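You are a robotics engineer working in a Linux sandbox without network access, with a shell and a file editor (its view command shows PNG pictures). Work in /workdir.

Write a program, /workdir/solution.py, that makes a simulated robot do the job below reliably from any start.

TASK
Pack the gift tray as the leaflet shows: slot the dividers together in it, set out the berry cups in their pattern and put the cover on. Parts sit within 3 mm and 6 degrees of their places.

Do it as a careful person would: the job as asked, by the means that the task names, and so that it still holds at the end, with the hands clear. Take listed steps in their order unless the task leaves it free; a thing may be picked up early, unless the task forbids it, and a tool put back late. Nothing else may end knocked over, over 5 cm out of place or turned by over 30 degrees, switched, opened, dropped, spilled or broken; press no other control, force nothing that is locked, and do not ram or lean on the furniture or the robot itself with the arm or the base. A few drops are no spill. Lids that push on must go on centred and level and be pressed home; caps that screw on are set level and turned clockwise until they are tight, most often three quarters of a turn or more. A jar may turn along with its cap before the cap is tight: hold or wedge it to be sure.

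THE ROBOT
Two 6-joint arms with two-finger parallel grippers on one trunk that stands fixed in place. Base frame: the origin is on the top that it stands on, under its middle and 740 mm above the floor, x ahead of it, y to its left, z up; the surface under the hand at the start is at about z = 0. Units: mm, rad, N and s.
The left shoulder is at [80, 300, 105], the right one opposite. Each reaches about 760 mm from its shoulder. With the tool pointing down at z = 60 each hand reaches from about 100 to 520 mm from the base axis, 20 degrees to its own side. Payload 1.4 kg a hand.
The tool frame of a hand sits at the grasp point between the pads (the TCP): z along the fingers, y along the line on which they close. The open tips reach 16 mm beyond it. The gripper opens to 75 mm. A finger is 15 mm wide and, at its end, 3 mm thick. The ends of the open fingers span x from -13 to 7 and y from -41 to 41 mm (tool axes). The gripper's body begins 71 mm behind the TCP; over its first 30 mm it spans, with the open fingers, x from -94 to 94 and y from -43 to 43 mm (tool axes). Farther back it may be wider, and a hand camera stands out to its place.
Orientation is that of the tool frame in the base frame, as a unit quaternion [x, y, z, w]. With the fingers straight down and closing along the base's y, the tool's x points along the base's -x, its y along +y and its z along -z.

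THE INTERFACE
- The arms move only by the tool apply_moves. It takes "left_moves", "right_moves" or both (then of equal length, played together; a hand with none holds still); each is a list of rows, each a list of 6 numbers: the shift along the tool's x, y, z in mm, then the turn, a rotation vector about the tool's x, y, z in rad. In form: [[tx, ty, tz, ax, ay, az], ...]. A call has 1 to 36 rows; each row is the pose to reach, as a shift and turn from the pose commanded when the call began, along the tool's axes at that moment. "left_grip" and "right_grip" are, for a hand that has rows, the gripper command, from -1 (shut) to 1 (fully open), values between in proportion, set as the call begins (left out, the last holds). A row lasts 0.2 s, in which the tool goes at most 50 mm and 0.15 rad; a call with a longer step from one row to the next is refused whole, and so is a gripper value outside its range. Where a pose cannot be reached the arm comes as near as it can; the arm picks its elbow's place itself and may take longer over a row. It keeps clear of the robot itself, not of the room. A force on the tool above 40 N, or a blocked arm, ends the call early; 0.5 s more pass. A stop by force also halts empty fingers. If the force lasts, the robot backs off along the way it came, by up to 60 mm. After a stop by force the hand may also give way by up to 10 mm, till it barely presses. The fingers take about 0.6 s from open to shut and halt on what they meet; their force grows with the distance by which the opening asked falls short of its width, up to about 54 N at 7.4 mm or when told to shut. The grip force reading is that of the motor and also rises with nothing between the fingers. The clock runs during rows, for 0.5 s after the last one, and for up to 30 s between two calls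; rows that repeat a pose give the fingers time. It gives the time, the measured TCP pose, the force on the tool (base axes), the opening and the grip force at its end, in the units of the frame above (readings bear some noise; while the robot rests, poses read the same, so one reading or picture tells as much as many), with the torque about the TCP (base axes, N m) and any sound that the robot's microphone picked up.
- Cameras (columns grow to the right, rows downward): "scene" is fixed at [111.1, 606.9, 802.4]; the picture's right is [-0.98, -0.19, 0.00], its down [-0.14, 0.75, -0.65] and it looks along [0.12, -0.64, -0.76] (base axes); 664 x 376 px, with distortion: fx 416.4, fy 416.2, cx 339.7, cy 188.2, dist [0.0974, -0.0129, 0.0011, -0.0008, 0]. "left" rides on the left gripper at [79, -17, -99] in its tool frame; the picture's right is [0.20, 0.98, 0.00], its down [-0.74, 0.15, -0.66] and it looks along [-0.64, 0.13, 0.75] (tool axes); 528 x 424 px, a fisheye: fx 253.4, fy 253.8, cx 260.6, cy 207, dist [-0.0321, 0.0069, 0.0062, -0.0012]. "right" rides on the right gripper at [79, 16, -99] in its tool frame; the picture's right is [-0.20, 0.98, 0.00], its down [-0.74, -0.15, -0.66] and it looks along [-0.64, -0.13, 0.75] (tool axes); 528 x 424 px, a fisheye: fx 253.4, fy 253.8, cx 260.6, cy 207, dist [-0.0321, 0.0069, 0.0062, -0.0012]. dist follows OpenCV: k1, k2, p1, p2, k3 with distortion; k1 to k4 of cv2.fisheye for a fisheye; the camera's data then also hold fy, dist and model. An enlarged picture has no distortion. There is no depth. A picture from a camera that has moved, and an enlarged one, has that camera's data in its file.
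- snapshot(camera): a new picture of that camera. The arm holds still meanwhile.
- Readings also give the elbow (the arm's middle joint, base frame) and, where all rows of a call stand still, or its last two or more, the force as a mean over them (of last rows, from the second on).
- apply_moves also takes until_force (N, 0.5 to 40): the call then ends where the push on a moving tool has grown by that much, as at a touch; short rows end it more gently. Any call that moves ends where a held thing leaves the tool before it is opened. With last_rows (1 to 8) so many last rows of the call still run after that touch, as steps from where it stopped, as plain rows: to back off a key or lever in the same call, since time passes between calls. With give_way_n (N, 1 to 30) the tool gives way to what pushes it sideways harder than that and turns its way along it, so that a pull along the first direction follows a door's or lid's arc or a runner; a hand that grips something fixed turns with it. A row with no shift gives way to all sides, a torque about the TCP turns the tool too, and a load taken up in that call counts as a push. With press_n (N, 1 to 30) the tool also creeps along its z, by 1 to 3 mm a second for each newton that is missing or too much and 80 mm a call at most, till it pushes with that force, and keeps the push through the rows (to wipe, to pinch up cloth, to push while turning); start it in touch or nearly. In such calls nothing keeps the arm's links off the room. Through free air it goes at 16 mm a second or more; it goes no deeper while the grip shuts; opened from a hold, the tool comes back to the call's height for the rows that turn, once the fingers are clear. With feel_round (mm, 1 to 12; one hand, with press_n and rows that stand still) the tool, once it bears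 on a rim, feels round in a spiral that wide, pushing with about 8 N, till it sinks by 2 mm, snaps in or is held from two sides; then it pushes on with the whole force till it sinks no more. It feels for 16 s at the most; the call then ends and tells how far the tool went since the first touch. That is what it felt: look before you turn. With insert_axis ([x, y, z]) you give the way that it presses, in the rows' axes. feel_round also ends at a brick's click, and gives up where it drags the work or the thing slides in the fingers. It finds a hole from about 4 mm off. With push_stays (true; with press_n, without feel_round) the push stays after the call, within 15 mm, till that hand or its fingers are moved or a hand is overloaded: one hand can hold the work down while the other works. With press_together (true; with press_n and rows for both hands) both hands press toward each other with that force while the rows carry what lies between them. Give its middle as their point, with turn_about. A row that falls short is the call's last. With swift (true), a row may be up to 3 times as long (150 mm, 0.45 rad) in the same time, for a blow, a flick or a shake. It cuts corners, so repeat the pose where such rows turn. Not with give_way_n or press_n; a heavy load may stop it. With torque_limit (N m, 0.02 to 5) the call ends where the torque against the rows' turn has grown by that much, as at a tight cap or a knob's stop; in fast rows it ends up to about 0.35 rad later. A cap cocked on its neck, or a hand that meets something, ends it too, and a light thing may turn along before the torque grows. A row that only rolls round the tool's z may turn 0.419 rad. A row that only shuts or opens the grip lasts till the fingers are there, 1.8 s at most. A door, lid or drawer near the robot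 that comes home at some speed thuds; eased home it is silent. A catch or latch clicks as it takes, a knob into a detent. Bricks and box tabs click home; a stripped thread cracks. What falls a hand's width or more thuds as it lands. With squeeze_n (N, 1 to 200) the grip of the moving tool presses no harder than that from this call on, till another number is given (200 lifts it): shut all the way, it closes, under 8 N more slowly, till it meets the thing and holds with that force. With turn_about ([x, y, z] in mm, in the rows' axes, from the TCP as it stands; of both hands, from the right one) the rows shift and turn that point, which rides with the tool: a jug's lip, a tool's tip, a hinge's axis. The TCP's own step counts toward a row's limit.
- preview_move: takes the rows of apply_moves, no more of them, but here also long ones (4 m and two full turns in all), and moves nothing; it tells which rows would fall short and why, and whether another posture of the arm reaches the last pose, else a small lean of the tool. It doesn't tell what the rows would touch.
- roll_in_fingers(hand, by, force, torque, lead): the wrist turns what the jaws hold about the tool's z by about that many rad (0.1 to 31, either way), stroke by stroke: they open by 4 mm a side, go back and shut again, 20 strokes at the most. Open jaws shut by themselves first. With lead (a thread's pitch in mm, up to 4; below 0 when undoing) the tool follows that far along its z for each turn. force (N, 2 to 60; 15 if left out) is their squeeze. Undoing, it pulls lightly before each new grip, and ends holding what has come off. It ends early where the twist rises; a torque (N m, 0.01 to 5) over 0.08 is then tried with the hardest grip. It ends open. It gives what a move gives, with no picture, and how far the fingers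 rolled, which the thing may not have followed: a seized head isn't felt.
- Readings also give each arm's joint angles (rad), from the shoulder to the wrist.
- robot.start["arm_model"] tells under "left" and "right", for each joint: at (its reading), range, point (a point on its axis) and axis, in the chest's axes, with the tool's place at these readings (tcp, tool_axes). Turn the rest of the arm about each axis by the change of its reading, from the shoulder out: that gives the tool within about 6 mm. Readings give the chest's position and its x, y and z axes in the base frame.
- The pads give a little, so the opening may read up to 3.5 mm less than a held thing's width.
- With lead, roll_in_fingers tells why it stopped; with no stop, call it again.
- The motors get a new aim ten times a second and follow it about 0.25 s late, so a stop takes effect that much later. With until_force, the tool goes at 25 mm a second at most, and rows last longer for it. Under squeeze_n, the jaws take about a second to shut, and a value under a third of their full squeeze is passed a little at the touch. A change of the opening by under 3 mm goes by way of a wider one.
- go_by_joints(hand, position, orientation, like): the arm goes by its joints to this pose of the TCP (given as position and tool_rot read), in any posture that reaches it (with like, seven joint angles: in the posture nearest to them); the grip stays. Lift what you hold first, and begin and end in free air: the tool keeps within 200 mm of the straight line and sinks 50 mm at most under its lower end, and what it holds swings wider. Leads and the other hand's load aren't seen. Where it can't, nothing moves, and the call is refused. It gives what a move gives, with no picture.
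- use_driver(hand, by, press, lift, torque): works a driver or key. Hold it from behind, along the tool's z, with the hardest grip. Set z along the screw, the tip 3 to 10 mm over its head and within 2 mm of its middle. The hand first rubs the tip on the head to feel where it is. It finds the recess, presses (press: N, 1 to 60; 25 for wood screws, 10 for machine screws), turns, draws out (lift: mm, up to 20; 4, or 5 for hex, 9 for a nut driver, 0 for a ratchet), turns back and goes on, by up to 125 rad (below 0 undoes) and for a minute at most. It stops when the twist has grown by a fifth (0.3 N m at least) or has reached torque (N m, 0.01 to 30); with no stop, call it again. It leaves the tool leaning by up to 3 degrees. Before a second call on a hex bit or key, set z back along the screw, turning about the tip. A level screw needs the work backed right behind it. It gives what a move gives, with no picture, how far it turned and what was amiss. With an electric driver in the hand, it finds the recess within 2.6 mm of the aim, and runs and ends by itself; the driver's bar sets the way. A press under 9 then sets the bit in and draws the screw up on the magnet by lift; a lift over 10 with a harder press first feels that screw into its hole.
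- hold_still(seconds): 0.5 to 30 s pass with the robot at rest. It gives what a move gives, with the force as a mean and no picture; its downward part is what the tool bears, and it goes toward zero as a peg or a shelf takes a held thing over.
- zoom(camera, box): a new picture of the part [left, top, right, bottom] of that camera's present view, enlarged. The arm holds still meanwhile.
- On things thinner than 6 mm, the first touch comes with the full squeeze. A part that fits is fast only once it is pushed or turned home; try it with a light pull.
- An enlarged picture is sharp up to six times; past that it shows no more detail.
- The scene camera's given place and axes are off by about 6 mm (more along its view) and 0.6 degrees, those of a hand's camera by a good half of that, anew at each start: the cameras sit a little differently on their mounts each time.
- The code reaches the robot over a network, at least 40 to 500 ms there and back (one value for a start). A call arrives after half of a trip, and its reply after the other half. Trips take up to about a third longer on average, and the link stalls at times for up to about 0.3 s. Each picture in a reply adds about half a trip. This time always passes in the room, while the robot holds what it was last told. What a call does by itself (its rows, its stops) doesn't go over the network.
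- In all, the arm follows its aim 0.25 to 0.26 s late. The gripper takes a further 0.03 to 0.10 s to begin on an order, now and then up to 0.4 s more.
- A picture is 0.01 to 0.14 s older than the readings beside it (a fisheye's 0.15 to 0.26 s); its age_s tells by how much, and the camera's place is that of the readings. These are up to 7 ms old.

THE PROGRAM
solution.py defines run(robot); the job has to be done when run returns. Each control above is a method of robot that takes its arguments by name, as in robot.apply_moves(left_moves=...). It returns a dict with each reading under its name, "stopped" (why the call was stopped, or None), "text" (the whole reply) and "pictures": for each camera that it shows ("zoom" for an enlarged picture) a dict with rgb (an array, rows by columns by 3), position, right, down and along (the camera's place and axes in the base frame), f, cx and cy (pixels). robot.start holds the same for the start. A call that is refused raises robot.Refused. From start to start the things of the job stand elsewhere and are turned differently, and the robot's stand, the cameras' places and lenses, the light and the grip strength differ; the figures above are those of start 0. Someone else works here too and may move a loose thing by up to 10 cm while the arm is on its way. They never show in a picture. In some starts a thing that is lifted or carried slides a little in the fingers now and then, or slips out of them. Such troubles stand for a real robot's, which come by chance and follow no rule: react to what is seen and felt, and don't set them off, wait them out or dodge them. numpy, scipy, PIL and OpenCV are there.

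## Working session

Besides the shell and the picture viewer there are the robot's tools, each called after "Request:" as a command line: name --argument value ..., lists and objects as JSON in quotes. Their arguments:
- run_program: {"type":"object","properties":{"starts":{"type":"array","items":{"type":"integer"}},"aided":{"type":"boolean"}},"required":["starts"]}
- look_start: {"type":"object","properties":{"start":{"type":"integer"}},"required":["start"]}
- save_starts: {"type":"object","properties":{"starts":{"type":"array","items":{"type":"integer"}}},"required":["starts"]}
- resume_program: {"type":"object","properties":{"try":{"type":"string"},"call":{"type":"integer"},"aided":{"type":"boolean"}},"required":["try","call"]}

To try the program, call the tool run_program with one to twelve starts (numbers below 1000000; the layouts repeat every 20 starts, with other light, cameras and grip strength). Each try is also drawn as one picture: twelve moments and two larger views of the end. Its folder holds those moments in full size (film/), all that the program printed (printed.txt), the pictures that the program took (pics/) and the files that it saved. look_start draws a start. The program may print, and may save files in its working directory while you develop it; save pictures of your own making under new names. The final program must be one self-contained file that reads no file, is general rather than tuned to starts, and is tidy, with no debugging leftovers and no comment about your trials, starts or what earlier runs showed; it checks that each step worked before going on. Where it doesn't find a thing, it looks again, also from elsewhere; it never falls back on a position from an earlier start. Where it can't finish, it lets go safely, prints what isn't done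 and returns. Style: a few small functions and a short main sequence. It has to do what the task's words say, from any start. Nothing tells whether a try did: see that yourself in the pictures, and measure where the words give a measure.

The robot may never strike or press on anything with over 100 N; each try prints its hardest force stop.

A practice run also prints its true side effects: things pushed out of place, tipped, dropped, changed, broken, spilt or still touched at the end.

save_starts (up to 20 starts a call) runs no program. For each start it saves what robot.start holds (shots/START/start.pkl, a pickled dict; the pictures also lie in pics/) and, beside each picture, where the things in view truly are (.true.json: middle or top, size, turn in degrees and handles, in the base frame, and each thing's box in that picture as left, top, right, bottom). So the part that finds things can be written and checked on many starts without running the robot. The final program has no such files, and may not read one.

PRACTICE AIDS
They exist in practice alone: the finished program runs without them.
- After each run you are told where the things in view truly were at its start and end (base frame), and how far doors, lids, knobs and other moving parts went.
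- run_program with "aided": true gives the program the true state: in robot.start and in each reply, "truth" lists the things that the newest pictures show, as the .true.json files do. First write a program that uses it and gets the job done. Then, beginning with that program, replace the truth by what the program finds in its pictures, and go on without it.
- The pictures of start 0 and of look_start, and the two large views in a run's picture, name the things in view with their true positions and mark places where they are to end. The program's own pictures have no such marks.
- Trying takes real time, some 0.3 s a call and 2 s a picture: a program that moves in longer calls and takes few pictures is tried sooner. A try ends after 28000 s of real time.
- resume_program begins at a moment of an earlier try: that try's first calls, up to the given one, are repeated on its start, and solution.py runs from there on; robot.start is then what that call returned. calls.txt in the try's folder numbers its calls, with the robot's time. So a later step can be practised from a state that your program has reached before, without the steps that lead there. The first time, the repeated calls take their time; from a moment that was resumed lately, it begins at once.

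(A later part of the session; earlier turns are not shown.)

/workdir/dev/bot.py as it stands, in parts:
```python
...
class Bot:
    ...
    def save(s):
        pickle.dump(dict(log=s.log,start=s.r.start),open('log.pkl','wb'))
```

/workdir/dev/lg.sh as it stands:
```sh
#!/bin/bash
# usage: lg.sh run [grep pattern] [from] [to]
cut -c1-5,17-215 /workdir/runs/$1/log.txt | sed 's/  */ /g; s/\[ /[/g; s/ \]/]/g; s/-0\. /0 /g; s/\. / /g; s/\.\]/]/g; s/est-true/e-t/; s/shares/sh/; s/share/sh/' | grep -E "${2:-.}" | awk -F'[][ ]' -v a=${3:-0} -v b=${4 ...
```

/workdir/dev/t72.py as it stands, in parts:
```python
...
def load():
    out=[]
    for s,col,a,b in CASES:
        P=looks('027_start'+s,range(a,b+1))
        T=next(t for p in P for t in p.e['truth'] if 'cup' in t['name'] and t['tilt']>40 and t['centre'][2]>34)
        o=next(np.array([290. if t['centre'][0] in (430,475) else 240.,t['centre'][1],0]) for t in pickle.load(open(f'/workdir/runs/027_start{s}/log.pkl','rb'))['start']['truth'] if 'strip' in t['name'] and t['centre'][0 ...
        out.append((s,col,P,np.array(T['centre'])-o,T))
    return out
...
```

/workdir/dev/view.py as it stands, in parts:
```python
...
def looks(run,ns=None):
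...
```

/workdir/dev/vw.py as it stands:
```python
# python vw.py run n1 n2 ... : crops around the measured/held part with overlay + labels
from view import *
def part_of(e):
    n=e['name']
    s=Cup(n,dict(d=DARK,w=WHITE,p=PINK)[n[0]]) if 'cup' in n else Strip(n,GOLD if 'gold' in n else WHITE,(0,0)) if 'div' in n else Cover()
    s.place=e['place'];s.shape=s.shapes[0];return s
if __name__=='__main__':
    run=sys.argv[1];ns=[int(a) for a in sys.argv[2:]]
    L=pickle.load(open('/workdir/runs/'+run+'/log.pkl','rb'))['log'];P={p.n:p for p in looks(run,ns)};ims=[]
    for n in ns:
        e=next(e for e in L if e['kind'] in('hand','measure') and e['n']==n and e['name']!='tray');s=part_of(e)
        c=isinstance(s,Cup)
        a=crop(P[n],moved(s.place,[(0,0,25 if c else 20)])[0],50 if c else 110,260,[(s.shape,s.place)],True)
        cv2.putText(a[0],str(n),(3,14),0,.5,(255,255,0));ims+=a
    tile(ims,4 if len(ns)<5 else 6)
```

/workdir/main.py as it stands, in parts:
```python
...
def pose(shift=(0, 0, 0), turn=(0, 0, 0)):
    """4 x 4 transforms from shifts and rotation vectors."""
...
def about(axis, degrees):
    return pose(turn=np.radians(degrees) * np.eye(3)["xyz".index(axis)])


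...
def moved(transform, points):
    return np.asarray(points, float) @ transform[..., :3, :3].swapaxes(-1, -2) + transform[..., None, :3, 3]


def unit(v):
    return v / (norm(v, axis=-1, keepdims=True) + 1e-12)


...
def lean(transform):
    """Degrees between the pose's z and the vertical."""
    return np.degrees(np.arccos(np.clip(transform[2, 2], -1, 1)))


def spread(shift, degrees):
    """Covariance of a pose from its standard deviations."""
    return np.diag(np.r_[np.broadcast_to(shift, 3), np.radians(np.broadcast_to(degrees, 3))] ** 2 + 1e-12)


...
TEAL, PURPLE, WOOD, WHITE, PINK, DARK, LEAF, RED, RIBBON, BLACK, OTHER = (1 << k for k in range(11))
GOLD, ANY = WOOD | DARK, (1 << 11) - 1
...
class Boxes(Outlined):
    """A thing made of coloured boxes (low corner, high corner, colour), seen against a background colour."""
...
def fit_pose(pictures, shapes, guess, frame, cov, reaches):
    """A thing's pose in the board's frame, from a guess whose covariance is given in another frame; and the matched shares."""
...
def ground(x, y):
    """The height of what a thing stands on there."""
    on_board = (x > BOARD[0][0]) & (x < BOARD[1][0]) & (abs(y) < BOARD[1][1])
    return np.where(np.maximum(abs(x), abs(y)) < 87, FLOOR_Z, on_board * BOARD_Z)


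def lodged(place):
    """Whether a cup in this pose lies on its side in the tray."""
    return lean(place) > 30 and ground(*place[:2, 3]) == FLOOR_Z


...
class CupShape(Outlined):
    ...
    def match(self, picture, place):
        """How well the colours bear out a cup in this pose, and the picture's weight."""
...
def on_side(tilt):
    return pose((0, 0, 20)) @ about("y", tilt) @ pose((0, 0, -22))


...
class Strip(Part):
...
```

View /workdir/m.png

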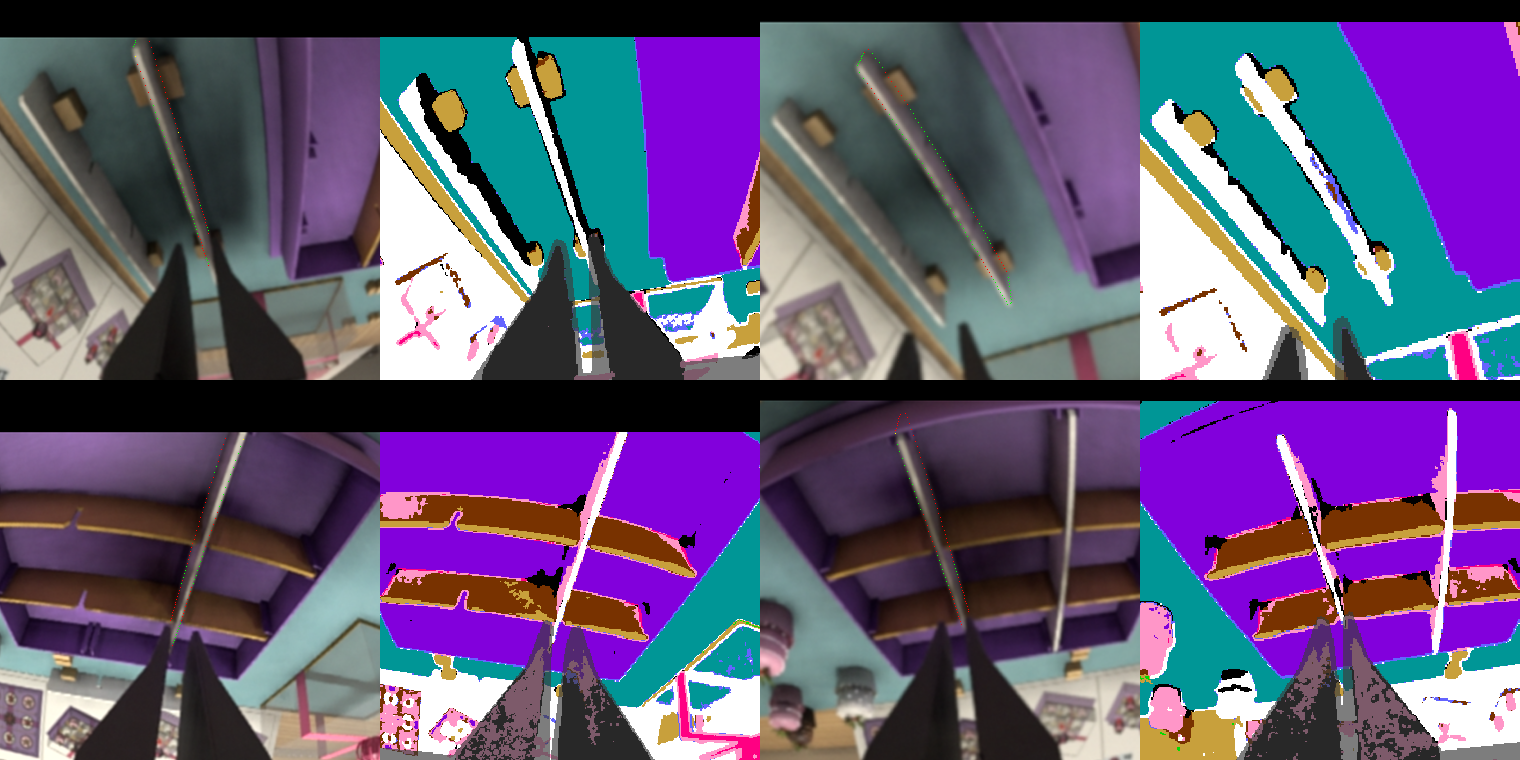

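```bash
cd /workdir/dev; cat > t79.py <<'E'
from vw import *
import copy as cp
def origin(D):
    for t in D['start'].get('truth',[]):
        if 'strip' in t['name'] and t['centre'][0]>300: return np.array([290. if t['centre'][0] in (430,475) else 240.,t['centre'][1],0])
rng=np.random.RandomState(0);R=[]
for run in sys.argv[1:]:
    D=pickle.load(open('/workdir/runs/'+run+'/log.pkl','rb'));L=D['log'];o=origin(D)
    if o is None: continue
    E=[e for e in L if e['kind']=='measure' and 'div' in e['name']]
    P={p.n:p for p in looks(run,{e['n'] for e in E})}
    for e in E:
        p=P.get(e['n'])
        if p is None: continue
        m=moved(e['place'],[(0,0,14)])[0]+o
        t=min((t for t in p.e['truth'] if 'strip' in t['name']),key=lambda t:norm(t['centre']-m),default=None)
        if t is None or t['tilt']>0 or norm(t['centre']-m)>8 or t['centre'][2] not in(26,31): continue
        T=pose(t['centre']-o-(0,0,14))@about('z',t['yaw']);col=GOLD if 'gold' in e['name'] else WHITE
        full=Boxes([((-84.5,-1,0),(84.5,1,28),col|PINK)],TEAL|PURPLE,0.3)
        blk=Boxes([((-84.5,-1,0),(84.5,1,28),col|PINK|BLACK)],TEAL|PURPLE,0.3)
        cr=cp.copy(full);k=full.points[:,2]>27;cr.points,cr.along=full.points[k],full.along[k]
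        crb=cp.copy(blk);crb.points,crb.along=full.points[k],full.along[k]
        g=T@pose(rng.normal(0,.7,3)*(1,1,.3));row=[t['centre'][2]==31,col==WHITE,run=='028_start1020']
        for sh in (full,blk,cr,crb):
            pl,s=fit_pose([p],[sh],g,g,Strip.DRIFT,(10,6,3,2))
            row+=[s[0],*(moved(inv(T)@pl,[(0,0,14)])[0]-(0,0,14))[1:],lean(pl)]
        R.append(row)
R=np.array(R,float);np.save('/tmp/t79.npy',R)
for tray in(0,1):
  for w in(0,1):
    for dim in(0,1):
      A=R[(R[:,0]==tray)&(R[:,1]==w)&(R[:,2]==dim)][:,3:].reshape(-1,4,4)
      if len(A):
        print('tray',tray,'white',w,'dim',dim,len(A))
        for k,n in enumerate(('full','blk','crest','crestb')): print('   %-7s share min %.2f p5 %.2f med %.2f | y rms %.2f max %.2f | z rms %.2f max %.2f | lean max %.1f'%(n,*np.percentile(A[:,k,0],(0,5,50)),A[:,k,1].std(),abs(A[:,k,1]).max(),np.sqrt((A[:,k,2]**2).mean()),abs(A[:,k,2]).max(),A[:,k,3].max()))
E
python t79.py $(ls ../runs | grep -E '^02[68]_')
```

```text
tray 0 white 0 dim 0 105
   full    share min 0.51 p5 0.56 med 0.78 | y rms 0.56 max 1.50 | z rms 0.22 max 0.59 | lean max 1.2
   blk     share min 0.52 p5 0.57 med 0.78 | y rms 0.56 max 1.50 | z rms 0.22 max 0.59 | lean max 1.2
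   crest   share min 0.63 p5 0.65 med 0.76 | y rms 0.37 max 1.14 | z rms 0.20 max 0.62 | lean max 0.2
   crestb  share min 0.61 p5 0.64 med 0.76 | y rms 0.37 max 1.14 | z rms 0.20 max 0.62 | lean max 0.2
tray 0 white 0 dim 1 4
   full    share min 0.57 p5 0.58 med 0.68 | y rms 0.30 max 0.95 | z rms 0.27 max 0.53 | lean max 0.7
   blk     share min 0.57 p5 0.58 med 0.68 | y rms 0.31 max 0.97 | z rms 0.27 max 0.53 | lean max 0.7
   crest   share min 0.65 p5 0.65 med 0.68 | y rms 0.15 max 0.52 | z rms 0.26 max 0.49 | lean max 0.1
   crestb  share min 0.64 p5 0.64 med 0.68 | y rms 0.15 max 0.52 | z rms 0.26 max 0.49 | lean max 0.1
tray 0 white 1 dim 0 121
   full    share min 0.00 p5 0.64 med 0.78 | y rms 0.45 max 1.78 | z rms 0.21 max 0.54 | lean max 1.3
   blk     share min 0.00 p5 0.61 med 0.78 | y rms 0.45 max 1.78 | z rms 0.21 max 0.54 | lean max 1.3
   crest   share min 0.00 p5 0.63 med 0.76 | y rms 0.38 max 1.65 | z rms 0.20 max 0.55 | lean max 0.2
   crestb  share min 0.00 p5 0.62 med 0.76 | y rms 0.38 max 1.65 | z rms 0.20 max 0.55 | lean max 0.2
tray 0 white 1 dim 1 6
   full    share min 0.37 p5 0.44 med 0.67 | y rms 0.62 max 2.09 | z rms 0.28 max 0.33 | lean max 0.4
   blk     share min 0.57 p5 0.58 med 0.69 | y rms 0.62 max 2.09 | z rms 0.29 max 0.33 | lean max 0.5
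   crest   share min 0.65 p5 0.65 med 0.70 | y rms 0.64 max 2.18 | z rms 0.20 max 0.30 | lean max 0.3
   crestb  share min 0.65 p5 0.65 med 0.69 | y rms 0.64 max 2.17 | z rms 0.19 max 0.30 | lean max 0.3
tray 1 white 0 dim 0 132
   full    share min 0.47 p5 0.52 med 0.86 | y rms 0.54 max 1.52 | z rms 0.28 max 0.87 | lean max 1.7
   blk     share min 0.47 p5 0.52 med 0.86 | y rms 0.54 max 1.52 | z rms 0.28 max 0.87 | lean max 1.7
   crest   share min 0.88 p5 0.91 med 0.98 | y rms 0.43 max 1.00 | z rms 0.22 max 0.65 | lean max 0.2
   crestb  share min 0.88 p5 0.91 med 0.98 | y rms 0.43 max 1.00 | z rms 0.22 max 0.65 | lean max 0.2
tray 1 white 0 dim 1 6
   full    share min 0.60 p5 0.64 med 0.83 | y rms 0.72 max 1.45 | z rms 0.21 max 0.32 | lean max 1.6
   blk     share min 0.60 p5 0.64 med 0.83 | y rms 0.72 max 1.45 | z rms 0.21 max 0.32 | lean max 1.6
   crest   share min 0.94 p5 0.94 med 0.97 | y rms 0.50 max 1.19 | z rms 0.13 max 0.25 | lean max 0.1
   crestb  share min 0.94 p5 0.94 med 0.97 | y rms 0.50 max 1.19 | z rms 0.13 max 0.25 | lean max 0.1
tray 1 white 1 dim 0 118
   full    share min 0.38 p5 0.46 med 0.70 | y rms 0.64 max 1.58 | z rms 0.26 max 0.72 | lean max 1.9
   blk     share min 0.35 p5 0.45 med 0.70 | y rms 0.64 max 1.58 | z rms 0.26 max 0.72 | lean max 1.9
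   crest   share min 0.49 p5 0.64 med 0.86 | y rms 0.55 max 1.37 | z rms 0.23 max 0.58 | lean max 0.2
   crestb  share min 0.49 p5 0.64 med 0.86 | y rms 0.55 max 1.37 | z rms 0.23 max 0.58 | lean max 0.2
tray 1 white 1 dim 1 8
   full    share min 0.24 p5 0.26 med 0.40 | y rms 0.75 max 1.45 | z rms 0.25 max 0.42 | lean max 1.1
   blk     share min 0.24 p5 0.26 med 0.38 | y rms 0.75 max 1.45 | z rms 0.25 max 0.42 | lean max 1.1
   crest   share min 0.47 p5 0.52 med 0.76 | y rms 0.69 max 1.00 | z rms 0.22 max 0.40 | lean max 0.1
   crestb  share min 0.45 p5 0.50 med 0.78 | y rms 0.69 max 1.00 | z rms 0.22 max 0.40 | lean max 0.1
```

```bash
cd /workdir; dev/lg.sh 028_start1020 'measure|PICK|FAILED|found|SHOVE|PUT|NOT HOME|inhand' 240 420 | cut -c1-150 | head -60
```

```text
[240 measure white divider True sh 0.46 [1.24 28.89 18.53 0.66 -0.28 -0.11] e-t [-0.83 0.72 1.53] tilt 0 yaw 0.0
[240 measure white divider True sh 0.80 [1.65 29.95 18.56 2.04 -0.35 0.11] e-t [-0.44 1.45 1.55] tilt 0 yaw 0.0
[240 measure white divider True sh 0.85 [1.27 -28.81 19.46 -0.36 -0.19 0.19] e-t [0.22 0.28 2.46] tilt 2 yaw -180.0
[240 measure white divider True sh 0.85 [1.45 -30.51 19.54 -1.69 -0.34 0.25] e-t [0.37 -1.1 2.53] tilt 2 yaw -180.0
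[240 PICK dark cup [193 -281 36 -50 90 42] 192 goals cost 90 right tilt 15
[243 measure dark cup True sh 1.00 score 0.51 [186.53 -281.01 35.79 -37.73 92.74 10.45] e-t [7.01 -2.97 -5.51] tilt 0 yaw -167.0
[243 measure white cup True sh 1.00 score 0.85 [129.94 -146.52 12 0 0 -0] e-t [-0.06 0.48 -0] tilt 0 yaw -131.0
[243 measure pink cup True sh 1.00 score 0.95 [64.82 -253.34 12 0 0 0] e-t [-0.18 -0.34 0] tilt 0 yaw -34.0
[243 measure pink cup True sh 1.00 score 1.00 [140.2 -242.16 12.01 0 0 0] e-t [0.2 -0.16 0.01] tilt 0 yaw 99.0
[243 FAILED something has been moved
[243 PICK dark cup [187 -281 36 -38 93 10] 192 goals cost 91 right tilt 10
[246 measure dark cup True sh 1.00 score 0.56 [189.29 -281.98 35.79 -30.85 96.34 25.92] e-t [8.33 -1.68 -5.51] tilt 0 yaw -167.0
[248 measure dark cup True sh 1.00 score 0.61 [195.63 -276.75 35.79 -31.68 96.14 26.62] e-t [14.43 3.89 -5.51] tilt 0 yaw -167.0
[255 FAILED the fingers have missed the dark cup
[261 found all
[261 SHOVE [201 -272 12 0 0 0]
[264 measure dark cup True sh 1.00 score 0.65 [201.06 -272.68 12 0 0 -0] e-t [1.06 -0.68 -0] tilt 0 yaw -173.0
[266 measure dark cup True sh 1.00 score 0.69 [200.99 -272.17 12 0 0 -0] e-t [0.99 -0.17 0] tilt 0 yaw -173.0
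[279 found all
[279 PICK dark cup [236 -273 24 0 100 0] 192 goals cost 98 right tilt 20
[282 measure dark cup True sh 0.00 score 0.87 [233.59 -274.67 23.83 -3.58 99.99 2.99] e-t [-0.86 0.08 -0.53] tilt 100 yaw -31.0
[285 measure dark cup True sh 0.00 score 0.94 [234.88 -273.09 23.82 -1.75 99.98 1.46] e-t [0.49 0.76 -0.52] tilt 100 yaw -31.0
[292 inhand sh [0.86 0] w 35.7 [-29.08 0.14 11.3 0 120.13 -0.08] place [234.35 -273.04 75.04 -1.7 100.66 1.29] e-t [-0.09 0.75 0.41] tilt 100 yaw -34.
[292 PUT dark cup 192 right tilt 19
[294 inhand sh [0.89 0] w 35.9 [-29.16 0.2 11.38 -0.01 120.16 -0.04] place [-32.2 -202.08 87.18 76.37 76.98 -64.34] e-t [0.86 0.31 0.79] tilt 99 yaw -
[298 inhand sh [0.92 0] w 35.9 [-29.25 0.33 11.29 -0.02 120.13 -0.08] place [-31 -203.13 39.93 76.49 76.75 -64.38] e-t [1 0.26 -0.42] tilt 99 yaw -128
[307 found all
[307 PICK dark cup [-30 -205 36 77 76 -64] 840 goals cost 58 right tilt 40
[310 measure dark cup True sh 0.00 score 0.79 [-29.82 -206.02 35.79 77.27 76.05 -64.91] e-t [0.79 -1.64 -0.52] tilt 100 yaw -107.0
[312 measure dark cup True sh 0.00 score 0.88 [-29.8 -205.79 35.76 77.07 76.11 -64.81] e-t [0.89 -1.42 -0.52] tilt 100 yaw -107.0
[321 inhand sh [0.54 0] w 35.9 [-30.99 -0.1 -24.79 -0.03 59.8 0.01] place [-28.7 -205.6 87.31 76.87 75.78 -64.86] e-t [0.02 -1.25 0.16] tilt 99 yaw -1
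[321 PUT dark cup 840 right tilt 40
[324 inhand sh [0.3 0] w 35.9 [-30.99 -0.1 -24.79 -0.03 59.8 0.01] place [-165.23 41.07 50.83 -5.88 9.72 59.32] e-t [-0.94 1.18 0.38] tilt 10 yaw -116
[330 inhand sh [0.54 0] w 35.9 [-30.85 -0.11 -25.11 -0.03 59.62 0.01] place [-164.71 44.82 7.29 -5.35 8.9 59.8] e-t [-1.62 2.58 -0.09] tilt 9 yaw -116
[340 found all
[340 PICK dark cup [-165 42 0 0 0 0] 24 goals cost 9 left tilt 10
[343 measure dark cup True sh 1.00 score 0.78 [-165.3 41.64 -0.01 0 0 -75] e-t [-0.3 -0.36 -0.01] tilt 0 yaw -116.0
[345 measure dark cup True sh 1.00 score 0.78 [-164.8 41.44 -0.01 0 0 -75] e-t [0.2 -0.56 -0.01] tilt 0 yaw -116.0
[350 inhand sh [0.5 1] w 35.0 [-6.3 0.12 -40.78 -0.31 9.98 -0.01] place [-165.28 40.72 51.25 -0.33 0.29 -75] e-t [-0.1 -0.25 1.25] tilt 0 yaw -116.0
[350 PUT dark cup 24 left tilt 10
[353 inhand sh [0 0] w 35.0 [-6.3 0.12 -40.78 -0.31 9.98 -0.01] place [1.68 -1.11 65.82 0.17 0.31 -44.94] e-t [-0.23 0.77 0.82] tilt 1 yaw -86.0
[357 inhand sh [0.03 1] w 35.0 [-6.78 0.39 -40.4 -0.61 9.96 -0.02] place [0.79 1.03 20.54 -0.34 0.32 -44.9] e-t [-1.03 1.12 0.54] tilt 0 yaw -86.0
[360 inhand sh [0.03 1] w 35.0 [-6.87 0.45 -40.37 -0.67 9.98 -0.02] place [2.53 0.25 22.58 -0.14 -0.09 -44.85] e-t [-0.48 1.32 0.58] tilt 1 yaw -86.0
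[366 measure dark cup True sh 1.00 score 0.47 [3.1 -2.38 17 0 0 -44.82] e-t [-0.9 0.62 0] tilt 0 yaw -86.0
[366 PICK dark cup [3 -2 17 0 0 -45] 24 goals cost 26 left tilt 0
[369 measure dark cup True sh 1.00 score 0.70 [3.88 -2.72 17 0 0 60.26] e-t [-0.12 0.28 0] tilt 0 yaw -86.0
[371 measure dark cup True sh 1.00 score 0.68 [4.31 -2.44 17 0 0 60.21] e-t [0.31 0.56 0] tilt 0 yaw -86.0
[376 inhand sh [0 1] w 36.2 [-0.7 -0.08 -45.23 0.06 0.02 0] place [4.29 -2 65.76 0.43 -0.12 60.31] e-t [0.34 -0.18 -0.24] tilt 0 yaw -86.0
[376 PUT dark cup 24 left tilt 0
[378 inhand sh [0.06 1] w 36.2 [-0.95 0.17 -45.14 -0.07 -0.06 -0] place [-0.72 -0.1 68.27 0.02 -0.34 45.08] e-t [0.15 0.84 0.27] tilt 0 yaw -101.0
[383 inhand sh [0 1] w 36.2 [-0.87 0.11 -45.18 -0.01 -0.01 -0] place [1.42 0.17 22.15 0.03 0.16 45.39] e-t [0.48 0.18 0.15] tilt 0 yaw -101.0
[387 measure dark cup True sh 1.00 score 0.70 [2.79 -0.85 17 0 0 45.17] e-t [-0.21 0.15 0] tilt 0 yaw -101.0
[387 PICK white cup [-152 -50 0 0 0 0] 24 goals cost 9 left tilt 0
[390 measure white cup True sh 1.00 score 0.86 [-152 -49.57 0 0 0 30] e-t [0 -0.57 -0] tilt 0 yaw -30.0
[390 measure pink cup True sh 1.00 score 0.94 [-133.51 -207.69 0 0 0 -0] e-t [0.49 -0.69 0] tilt 0 yaw -162.0
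[392 measure white cup True sh 1.00 score 0.86 [-152.4 -50.19 -0.01 0 0 30] e-t [-0.4 -1.19 -0.01] tilt 0 yaw -30.0
[392 measure pink cup True sh 1.00 score 0.88 [-133.53 -208.6 0.01 0 0 -0] e-t [0.47 -1.6 0.01] tilt 0 yaw -162.0
[397 inhand sh [0.15 1] w 35.9 [0.04 0.14 -40.65 -0.27 -0.16 -0] place [-152.25 -50.74 50.28 0 -0.18 29.84] e-t [-0.33 -0.76 0.28] tilt 0 yaw -30.0
[397 PUT white cup 24 left tilt 0
[399 inhand sh [0 1] w 35.9 [0.53 -0.16 -40.49 0.09 -0.01 -0] place [0.02 55.8 66.7 0.36 -0.01 -135.11] e-t [-0.09 -0.24 0.7] tilt 0 yaw 165.0
```

```bash
cd /workdir; for r in 1009 1019 1013 1001; do echo == $r; dev/lg.sh 028_start$r 'NOT HOME|FAILED'; done; dev/lg.sh 028_start1019 'NOT HOME' | head -1
```

```text
== 1009
[179 FAILED the white cup is not in the hand
[302 NOT HOME 3.3
[314 NOT HOME 3.1
[327 NOT HOME 4.0
[337 NOT HOME 3.5
[339 FAILED the white cup does not go home
[339 FAILED the white cup can't be set down as it is held
[536 FAILED something has been moved
[656 FAILED the cover is not in the hand
[673 FAILED the cover is not in the hand
== 1019
[303 NOT HOME 5.7
[419 NOT HOME 8.7
[430 NOT HOME 2.9
[556 FAILED the pink cup is not in the hand
[655 FAILED something has been moved
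== 1013
[294 FAILED something has been moved
[426 FAILED the pink cup is not in the hand
[657 FAILED the cover is not in the hand
== 1001
[303 NOT HOME 5.7
```

```bash
cd /workdir; dev/lg.sh 028_start1009 'measure|PICK|FAILED|found|SHOVE|PUT|NOT HOME|inhand|!!' 270 365 | cut -c1-165; dev/lg.sh 028_start1019 'measure|PICK|FAILED|found|SHOVE|PUT|NOT HOME|inhand|!!' 395 445 | cut -c1-165
```

```text
[271 inhand sh [0.53 0] w 39.7 [33.26 0.85 -12.78 3.34 -86.71 -2.3] place [-18.62 -197.9 38.49 -50.4 -89.53 -44.91] e-t [-2.92 4.52 -1.4] tilt 81 yaw 25.0
[281 found all
[281 PICK white cup [-45 -163 36 49 91 -41] 840 goals cost 56 right tilt 40
[284 measure white cup True sh 1.00 score 0.78 [-39.28 -167.09 35.81 56.58 87.63 -47.51] e-t [1.86 -5.53 -1.52] tilt 78 yaw 24.0
[286 measure white cup True sh 1.00 score 0.91 [-39 -165.86 35.81 57.52 87.17 -48.32] e-t [1.69 -4.5 -1.5] tilt 78 yaw 24.0
[294 inhand sh [0.38 0.5] w 34.7 [-30.96 -0.18 -24.09 0.17 59.92 0] place [-40.29 -166.17 87.34 57.3 87.22 -48.35] e-t [2.43 -4.8 0.06] tilt 78 yaw 22.0
[294 PUT white cup 840 right tilt 40
[296 inhand sh [0.16 0] w 34.7 [-30.96 -0.18 -24.09 0.17 59.92 0] place [-30.02 -180.79 64.65 -5.16 9.61 59.8] e-t [0.37 0.05 5.24] tilt 12 yaw 139.0
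[299 inhand sh [0.03 0] w 34.7 [-30.96 -0.18 -24.09 0.17 59.92 0] place [-29.32 -180.42 20.07 -5.27 9.07 59.86] e-t [0.84 0.36 4.69] tilt 9 yaw 138.0
[302 NOT HOME 3.3
[304 inhand sh [0 0] w 34.7 [-30.96 -0.18 -24.09 0.17 59.92 0] place [-26.72 -177.09 64.85 -4.68 7.28 60.1] e-t [0.92 2.1 4.59] tilt 1 yaw 138.0
[306 inhand sh [0 0] w 34.7 [-30.96 -0.18 -24.09 0.17 59.92 0] place [-32.1 -183.03 62.01 -5.45 9.84 60.09] e-t [1.29 1.97 4.57] tilt 3 yaw 138.0
[311 inhand sh [0.03 0] w 34.7 [-30.96 -0.18 -24.09 0.17 59.92 0] place [-30.06 -181.29 19.28 -5.26 9.03 59.91] e-t [1.09 1.47 3.91] tilt 3 yaw 138.0
[314 NOT HOME 3.1
[316 inhand sh [0 0] w 34.7 [-30.96 -0.18 -24.09 0.17 59.92 0] place [-25.63 -174.64 67.82 -4.51 6.97 60.44] e-t [1.93 2.44 5.58] tilt 2 yaw 139.0
[318 inhand sh [0 0] w 34.7 [-30.96 -0.18 -24.09 0.17 59.92 0] place [-32.19 -183.24 63.15 -5.44 9.82 59.98] e-t [1.2 2.74 4.72] tilt 4 yaw 138.0
[324 inhand sh [0.03 0] w 34.7 [-30.96 -0.18 -24.09 0.17 59.92 0] place [-30.36 -180.94 18.9 -5.39 9.26 59.89] e-t [1.84 1.91 4.51] tilt 4 yaw 138.0
[327 NOT HOME 4.0
[329 inhand sh [0 0] w 34.7 [-30.96 -0.18 -24.09 0.17 59.92 0] place [-25.83 -172.93 66.21 -4.37 6.66 60.28] e-t [1.65 2.03 4.99] tilt 2 yaw 138.0
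[332 inhand sh [0 0] w 34.7 [-30.96 -0.18 -24.09 0.17 59.92 0] place [-32.76 -182.23 61.78 -5.45 9.94 60.18] e-t [1.66 1.79 5.34] tilt 5 yaw 138.0
[334 inhand sh [0.11 0] w 34.7 [-30.96 -0.18 -24.09 0.17 59.92 0] place [-30.47 -180.91 19.16 -5.35 9.37 59.98] e-t [1.78 1.95 5.75] tilt 4 yaw 138.0
[337 NOT HOME 3.5
[339 inhand sh [0 0] w 34.7 [-30.96 -0.18 -24.09 0.17 59.92 0] place [-26.22 -175.2 67.22 -4.62 6.92 60.26] e-t [2.3 2.91 5.98] tilt 2 yaw 138.0
[339 FAILED the white cup does not go home
[339 PUT white cup 168 right tilt 52
[339 FAILED the white cup can't be set down as it is held
[348 found all
[348 PICK white cup [-18 -165 12 0 0 -0] 24 goals cost 9 left tilt 0
[352 measure white cup True sh 1.00 score 0.99 [-17.97 -164.91 12 0 0 -165] e-t [0.03 0.09 -0] tilt 0 yaw 138.0
[354 measure white cup True sh 1.00 score 0.98 [-18.21 -165.15 12 0 0 -165] e-t [-0.21 -0.15 -0] tilt 0 yaw 138.0
[359 inhand sh [0.56 1] w 35.6 [-1.33 -0.01 -40.9 -0.06 0.66 -0] place [-17.7 -164.11 61.85 0.76 0.72 -165.09] e-t [0.1 -0.35 0.85] tilt 0 yaw 138.0
[359 PUT white cup 24 left tilt 0
[361 inhand sh [0 1] w 35.6 [-1.16 -0.15 -41.13 0.11 0.71 0] place [-57.92 0.06 68.81 0.06 -0.21 -134.65] e-t [0.03 0.12 -0.19] tilt 1 yaw 168.0
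[364 inhand sh [0 1] w 35.6 [-1.14 -0.17 -41.2 0.14 0.72 0] place [-57.38 -0.1 21.58 -0.01 0 -135.13] e-t [-0.37 0.9 -0.42] tilt 1 yaw 168.0
[397 found all
[397 PICK white cup [-50 -170 27 21 76 -26] 840 goals cost 49 right tilt 28
[400 measure white cup True sh 1.00 score 0.82 [-45.44 -171.99 27.44 20.58 76.1 -25.4] e-t [3.68 -1.32 -0.38] tilt 78 yaw 58.0
[402 measure white cup True sh 1.00 score 0.87 [-46.93 -175.05 27.44 17.96 76.57 -22.16] e-t [2.98 -2.92 -0.38] tilt 78 yaw 58.0
[409 inhand sh [0.13 1] w 34.5 [-26.35 -0.38 -30.93 0.3 49.82 0.01] place [-47.56 -175.53 77.25 18.48 76.28 -22.12] e-t [3.26 -2.55 -0.51] tilt 78 yaw 56.0
[409 PUT white cup 840 right tilt 28
[411 inhand sh [0.11 0] w 34.5 [-26.35 -0.38 -30.93 0.3 49.82 0.01] place [-32.12 -180 64.01 -7.57 8.32 89.73] e-t [1.09 2.39 4.62] tilt 11 yaw 165.0
[415 inhand sh [0.03 0] w 34.5 [-26.35 -0.38 -30.93 0.3 49.82 0.01] place [-30.65 -180.07 19.72 -7.55 8.19 89.41] e-t [1.54 1.29 4.33] tilt 11 yaw 165.0
[419 NOT HOME 8.7
[421 inhand sh [0.11 0] w 34.3 [-26.35 -0.38 -30.93 0.3 49.82 0.01] place [-26.13 -163.77 65.5 -5.6 2.62 91.38] e-t [1.02 5.49 1.38] tilt 30 yaw 165.0
[423 inhand sh [0.26 0] w 34.3 [-26.35 -0.38 -30.93 0.3 49.82 0.01] place [-32.75 -181.48 62.78 -7.37 8.79 89.88] e-t [2.63 4.98 0.37] tilt 35 yaw 163.0
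[427 inhand sh [0.13 0] w 34.3 [-26.35 -0.38 -30.93 0.3 49.82 0.01] place [-30.42 -181.47 18.98 -7.87 7.9 89.81] e-t [1.59 4.88 0.6] tilt 35 yaw 163.0
[430 NOT HOME 2.9
[432 inhand sh [0 0] w 34.3 [-26.35 -0.38 -30.93 0.3 49.82 0.01] place [-29.12 -175.07 67.46 -7.24 5.88 90.34] e-t [2.49 6.56 0.19] tilt 42 yaw 162.0
[434 inhand sh [0.26 0] w 34.3 [-26.35 -0.38 -30.93 0.3 49.82 0.01] place [-32.67 -182.37 63.7 -7.72 8.73 90.02] e-t [2.6 6.17 -0.72] tilt 44 yaw 162.0
[438 inhand sh [0.08 0] w 34.3 [-26.35 -0.38 -30.93 0.3 49.82 0.01] place [-31.09 -181.4 19.69 -7.81 8.11 89.92] e-t [1.98 6 -0.7] tilt 44 yaw 162.0
```

```bash
cd /workdir/dev; cat > t80.py <<'E'
from vw import *
def origin(D):
    for t in D['start'].get('truth',[]):
        if 'strip' in t['name'] and t['centre'][0]>300: return np.array([290. if t['centre'][0] in (430,475) else 240.,t['centre'][1],0])
R=[]
for run in sys.argv[1:]:
    D=pickle.load(open('/workdir/runs/'+run+'/log.pkl','rb'));L=D['log'];o=origin(D)
    if o is None: continue
    E=[e for e in L if e['kind']=='measure' and 'cup' in e['name'] and lean(e['place'])>40 and not lodged(e['place'])]
    P={p.n:p for p in looks(run,{e['n'] for e in E})}
    for e in E:
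        p=P.get(e['n'])
        if p is None: continue
        m=moved(e['place'],[(0,0,25)])[0]+o
        t=min((t for t in p.e['truth'] if 'cup' in t['name']),key=lambda t:norm(t['centre']-m),default=None)
        if t is None or t['tilt']<40 or norm(t['centre']-m)>15 or norm(p.camera[:3,3]+o-m)>230: continue
        cup=part_of(e);g=e['place'];mid=moved(g,[(0,0,22)])[0];yaw=np.arctan2(g[1,2],g[0,2]);ax=np.array([np.cos(yaw),np.sin(yaw),0]);sd=np.cross((0,0,1),ax)
        row=[]
        for shapes in (cup.shapes,cup.shapes[:1]):
          for tilt in (100,78):
            gg=pose((*mid[:2],ground(*mid[:2])),(0,0,yaw))@on_side(tilt)
            pl,s=fit_pose([p],shapes,gg,pose(mid),spread((8,8,.1),(.5,.5,15)),(12,6,3,2))
            d=moved(pl,[(0,0,25)])[0]+o-t['centre'];row.append((cup.shape.match(p,pl)[0],s[0],s[-1],d@ax,d@sd))
        view=np.degrees(np.arccos(unit(p.camera[:3,3]-mid)@g[:3,2]))
        R.append((t['tilt'],row))
        print(run[4:],e['n'],e['name'][0],t['tilt'],'view %3.0f'%view,' | '.join('%.2f %.2f %s %4.1f %4.1f'%(r[0],r[1],'S' if k<2 and r[2]>0 else '-',*r[3:]) for k,r in enumerate(row)))
E
python t80.py $(ls ../runs | grep -E '^02[678]_') > /tmp/t80.txt; wc -l /tmp/t80.txt; grep ' S ' /tmp/t80.txt | head -50; echo; grep -v ' S ' /tmp/t80.txt | cut -c1-75 | head -30
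```

```text
183 /tmp/t80.txt
start112 180 d 100 view  68 0.90 0.25 S  0.7 -0.5 | 0.75 0.08 S  2.8  1.3 | 0.91 0.50 - -0.9  1.5 | 0.84 0.44 - -3.1  0.2
start116 321 p 100 view  41 0.85 0.61 S -0.6  0.4 | 0.63 0.06 S 11.0  0.4 | 0.83 0.64 - -0.6  0.7 | 0.64 0.40 - -2.2  0.3
start118 306 p 100 view  73 0.92 0.18 S  1.4  0.6 | 0.76 0.08 S  2.2 -0.5 | 0.97 0.85 - -2.3  0.5 | 0.89 0.78 - -2.7  0.4
start1001 236 w 78 view  94 0.73 0.16 S  5.7 -0.8 | 0.76 0.15 S  3.3 -0.2 | 0.79 0.43 -  3.1  2.1 | 0.83 0.70 -  0.1 -0.1
start1013 322 p 100 view  85 0.94 0.12 S  3.1  0.5 | 0.88 0.16 S  1.9 -1.5 | 1.02 0.60 - -0.7  0.8 | 0.93 0.61 - -2.5 -0.3
start128 636 p 100 view  55 0.85 0.53 S  0.7  0.2 | 0.70 0.08 S  6.7 -0.9 | 0.87 0.60 - -0.1 -0.3 | 0.76 0.44 - -5.7 -0.5
start128 638 p 100 view  33 0.91 0.47 S -1.0 -0.7 | 0.75 0.04 S 16.4 -1.2 | 0.91 0.54 - -1.8 -0.4 | 0.57 0.37 - -3.9 -0.7
start148 299 w 100 view  70 0.97 0.18 S  2.2 -0.8 | 0.81 0.16 S  3.9 -2.6 | 0.99 0.58 -  0.1 -0.6 | 0.88 0.69 - -1.2 -1.1
start148 541 p 100 view  54 0.81 0.53 S  0.9  0.3 | 0.61 0.08 S  7.4 -0.8 | 0.83 0.60 - -0.0 -0.1 | 0.75 0.52 - -5.9 -0.0
start148 543 p 100 view  33 0.86 0.48 S  1.4 -0.2 | 0.72 0.06 S 19.1 -0.7 | 0.83 0.49 -  1.3 -0.3 | 0.62 0.46 - -4.0 -0.2
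start168 392 p 100 view  55 0.77 0.52 S  1.3  0.4 | 0.57 0.08 S  7.3 -0.6 | 0.80 0.48 -  0.2 -0.3 | 0.73 0.52 - -5.2  0.1
start168 394 p 100 view  34 0.77 0.44 S -0.6  0.2 | 0.58 0.04 S 16.0 -0.9 | 0.77 0.53 - -1.5 -0.2 | 0.58 0.38 - -4.7  0.2
start188 292 w 78 view  74 0.80 0.29 S  5.9 -0.4 | 0.86 0.20 S  3.3 -0.7 | 0.88 0.52 -  1.5 -0.4 | 0.89 0.76 -  0.8 -0.2
start188 294 w 78 view  73 0.85 0.35 S  5.7  0.1 | 0.92 0.18 S  3.2  0.7 | 0.94 0.42 -  0.2  0.1 | 0.96 0.72 -  0.5  0.3
start188 491 p 100 view  54 0.72 0.52 S  1.1  0.1 | 0.51 0.10 S  7.7 -1.1 | 0.73 0.54 -  0.2 -0.1 | 0.73 0.52 - -6.1 -0.1
start188 493 p 100 view  33 0.72 0.46 S -1.1 -0.6 | 0.59 0.04 S 16.5 -1.3 | 0.68 0.48 - -1.6 -0.8 | 0.56 0.48 - -8.9 -0.4
start1001 241 w 100 view  51 1.02 0.55 S -0.5  0.5 | 0.85 0.22 S  7.0  3.4 | 1.01 0.53 - -0.5  0.7 | 0.85 0.36 -  0.2  0.5
start1001 243 w 100 view  34 0.87 0.46 S -1.0  0.0 | 0.73 0.14 S 15.3  3.4 | 0.86 0.52 - -0.2  0.2 | 0.62 0.31 -  3.2  0.7
start1001 433 p 102 view  52 1.05 0.64 S  0.5  0.5 | 0.89 0.12 S  7.8  0.5 | 1.06 0.78 - -0.8  0.1 | 0.85 0.40 - -1.9  0.2
start1001 435 p 102 view  36 0.97 0.53 S -0.3 -0.4 | 0.75 0.12 S 11.0  0.2 | 0.97 0.71 - -1.8 -0.2 | 0.56 0.40 - -2.8 -0.3
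start1001 534 p 100 view  92 1.02 0.40 S  0.9  0.1 | 0.91 0.60 S -1.0  0.4 | 0.96 0.56 - -1.3  0.3 | 0.91 0.54 - -1.5  0.4
start1005 267 w 100 view  58 0.94 0.54 S  0.5  0.5 | 0.76 0.22 S  5.8  3.8 | 1.00 0.54 -  0.1  0.5 | 0.80 0.44 - -4.5 -0.0
start1005 269 w 100 view  41 0.90 0.38 S -0.6  0.1 | 0.75 0.14 S 10.6  3.9 | 0.88 0.47 -  1.0  1.1 | 0.60 0.30 - -8.8 -0.9
start1005 417 p 100 view  57 0.91 0.57 S  0.8 -0.3 | 0.70 0.12 S  5.9 -0.8 | 0.88 0.84 - -1.5  0.1 | 0.81 0.60 - -5.1 -0.5
start1005 419 p 100 view  42 1.00 0.61 S -0.6 -0.5 | 0.76 0.02 S 10.8  0.5 | 1.02 0.76 - -1.5 -0.1 | 0.79 0.48 -  1.0  0.2
start1006 200 d 100 view  53 0.68 0.61 S -0.7 -0.2 | 0.53 0.08 S  5.7 -0.3 | 0.66 0.65 - -0.1 -0.2 | 0.64 0.55 - -5.9 -0.4
start1006 202 d 100 view  35 0.65 0.73 S -0.6  0.1 | 0.54 0.25 S  5.6  0.1 | 0.66 0.72 - -0.7  0.2 | 0.51 0.49 - -0.4  0.1
start1009 284 w 78 view  97 0.83 0.19 S  5.9 -0.6 | 0.88 0.12 S  3.3  0.4 | 0.91 0.42 -  1.2  1.7 | 0.98 0.70 - -0.1 -0.1
start1009 286 w 78 view  93 0.95 0.27 S  4.8 -0.2 | 1.01 0.12 S  2.6  0.3 | 0.93 0.33 -  3.5 -1.3 | 1.03 0.66 -  0.1 -0.1
start1009 466 p 101 view  48 1.05 0.80 S -0.9 -0.1 | 0.82 0.08 S  7.5  0.3 | 1.05 0.80 - -0.8 -0.2 | 0.83 0.39 - -2.2  0.1
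start1009 468 p 101 view  32 0.90 0.63 S -2.1 -0.2 | 0.56 0.28 S  6.8  0.3 | 0.90 0.67 - -1.6 -0.5 | 0.50 0.43 - -1.8 -0.0
start1009 593 p 100 view  48 1.05 0.73 S -1.4 -0.2 | 0.90 0.10 S  7.1  1.0 | 1.05 0.76 - -1.6 -0.1 | 0.83 0.45 - -5.0 -0.2
start1009 595 p 100 view  32 0.98 0.74 S -2.3 -0.5 | 0.62 0.33 S  5.6 -0.2 | 0.99 0.78 - -2.7 -0.4 | 0.61 0.46 - -1.2 -0.1
start1013 475 p 78 view  72 0.89 0.35 S  5.2 -0.1 | 0.99 0.10 S  2.5  0.4 | 0.98 0.52 - -0.2 -0.9 | 1.02 0.69 -  0.6 -0.3
start1013 523 p 100 view  43 0.73 0.60 S -0.0 -0.0 | 0.58 0.32 S -4.1 -0.2 | 0.72 0.56 - -0.7 -0.1 | 0.59 0.33 - -5.0 -0.2
start1019 283 w 78 view  75 0.87 0.18 S  4.5  0.3 | 0.94 0.14 S  1.9  0.7 | 0.98 0.60 - -1.6  0.7 | 0.99 0.73 - -1.1  0.6
start1019 285 w 78 view  74 0.86 0.17 S  5.7  1.2 | 0.95 0.16 S  3.1  0.5 | 0.97 0.40 -  2.3  1.5 | 1.03 0.68 -  0.1  0.8
start1019 400 w 78 view  82 0.82 0.16 S  7.5 -0.7 | 0.88 0.16 S  3.9  0.7 | 1.00 0.60 - -0.8 -0.8 | 1.01 0.68 - -0.5 -0.2
start1019 402 w 78 view  81 0.81 0.16 S  7.6 -1.6 | 0.91 0.12 S  4.1  0.3 | 0.98 0.58 - -0.9 -1.0 | 1.01 0.73 - -0.3 -0.5
start1019 451 w 78 view  43 0.96 0.31 S -4.1  0.6 | 1.02 0.53 S -0.9  0.4 | 0.99 0.26 -  1.1 -1.3 | 1.05 0.64 - -1.9  0.4
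start1019 453 w 78 view  31 0.78 0.12 S -8.8 -3.4 | 0.98 0.56 S -1.7  0.7 | 0.90 0.36 - -4.7  0.3 | 1.00 0.58 - -2.3  0.6
start1020 642 w 100 view  58 0.96 0.51 S -0.8 -1.3 | 0.74 0.20 S  4.9  3.1 | 0.96 0.56 - -0.7 -0.7 | 0.75 0.54 - -4.4 -0.8
start1020 644 w 100 view  43 0.81 0.45 S -1.5 -1.1 | 0.68 0.16 S  9.7  4.6 | 0.82 0.43 - -0.4  0.0 | 0.49 0.30 - -4.8 -0.5

start102 34 d 98 view 142 0.89 0.70 - -4.5 -0.3 | 0.88 0.44 - -3.7 -0.3 | 0
start102 64 d 98 view 125 0.98 0.74 - -0.2 -0.3 | 0.94 0.73 - -3.5 -0.7 | 0
start102 66 d 98 view 131 0.94 0.62 - -2.1 -0.2 | 0.93 0.60 - -4.0 -0.6 | 0
start102 148 d 98 view  92 0.85 0.31 - -0.2  1.2 | 0.80 0.24 -  0.8  3.7 | 
start102 150 d 98 view  78 0.74 0.39 - -0.3  0.7 | 0.61 0.41 - -1.3  1.5 | 
start102 164 d 98 view  79 0.86 0.63 -  0.3 -1.1 | 0.77 0.64 - -1.2 -0.7 | 
start102 169 d 98 view  92 0.86 0.33 - -0.6  1.2 | 0.77 0.40 - -2.0 -0.4 | 
start108 185 w 100 view 128 0.91 0.70 -  0.6  0.1 | 0.86 0.48 -  1.8  0.2 |
start108 252 w 100 view 114 0.99 0.76 -  0.8 -0.3 | 0.93 0.73 -  0.4 -0.4 |
start108 254 w 100 view 118 0.96 0.84 -  0.7 -0.5 | 0.92 0.58 -  0.7 -0.1 |
start108 278 w 100 view 103 1.02 0.76 -  0.1 -0.8 | 0.95 0.52 - -0.6 -0.5 |
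start108 280 w 100 view  99 1.04 0.67 -  0.9 -1.4 | 0.95 0.46 - -0.9 -1.6 |
start108 303 w 100 view 103 0.98 0.76 -  0.5 -1.2 | 0.95 0.72 - -0.3 -1.0 |
start108 305 w 100 view  99 1.04 0.67 -  0.1 -0.8 | 0.92 0.57 - -0.6 -0.9 |
start108 325 w 100 view 103 1.01 0.94 -  0.3 -1.1 | 0.96 0.70 - -0.1 -1.1 |
start108 327 w 100 view  99 1.02 0.69 -  0.8 -0.1 | 0.97 0.50 - -0.9 -0.1 |
start108 350 w 100 view 103 1.00 0.84 -  0.9 -0.6 | 0.96 0.78 -  0.6 -0.9 |
start108 352 w 100 view 100 1.02 0.71 -  1.3 -0.1 | 0.93 0.54 - -0.2 -0.0 |
start112 34 d 100 view 146 0.93 0.70 - -3.9  1.2 | 0.90 0.60 - -3.2  1.7 | 
start112 57 d 100 view 128 1.00 0.60 -  0.4  0.2 | 0.94 0.41 - -1.5 -2.2 | 
start112 59 d 100 view 136 0.94 0.70 - -1.7  0.5 | 0.86 0.52 - -1.6  1.1 | 
start112 150 d 100 view  77 0.76 0.40 -  0.7  2.0 | 0.63 0.44 -  0.3  1.3 |
start112 152 d 100 view  67 0.76 0.47 -  0.7  1.2 | 0.67 0.31 - -1.8  0.7 |
start112 183 d 100 view  94 0.88 0.61 -  0.4  0.1 | 0.76 0.57 - -1.8  0.3 |
start112 185 d 100 view  93 0.89 0.57 -  0.4  0.3 | 0.77 0.48 - -1.7  0.5 |
start116 294 p 100 view 146 0.97 1.00 -  0.6  0.2 | 0.93 0.46 -  2.2  0.7 |
start116 319 p 100 view  59 0.82 0.74 -  0.0  0.4 | 0.74 0.60 - -3.6 -0.1 |
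start118 167 p 100 view  87 0.93 0.56 - -0.9  0.8 | 0.83 0.69 - -2.1  0.2 |
start118 169 p 100 view  81 1.00 0.66 - -0.7  0.6 | 0.84 0.71 - -2.6  0.3 |
start118 288 p 100 view  77 0.93 0.70 - -0.0  0.9 | 0.82 0.56 - -1.0  0.2 |
```

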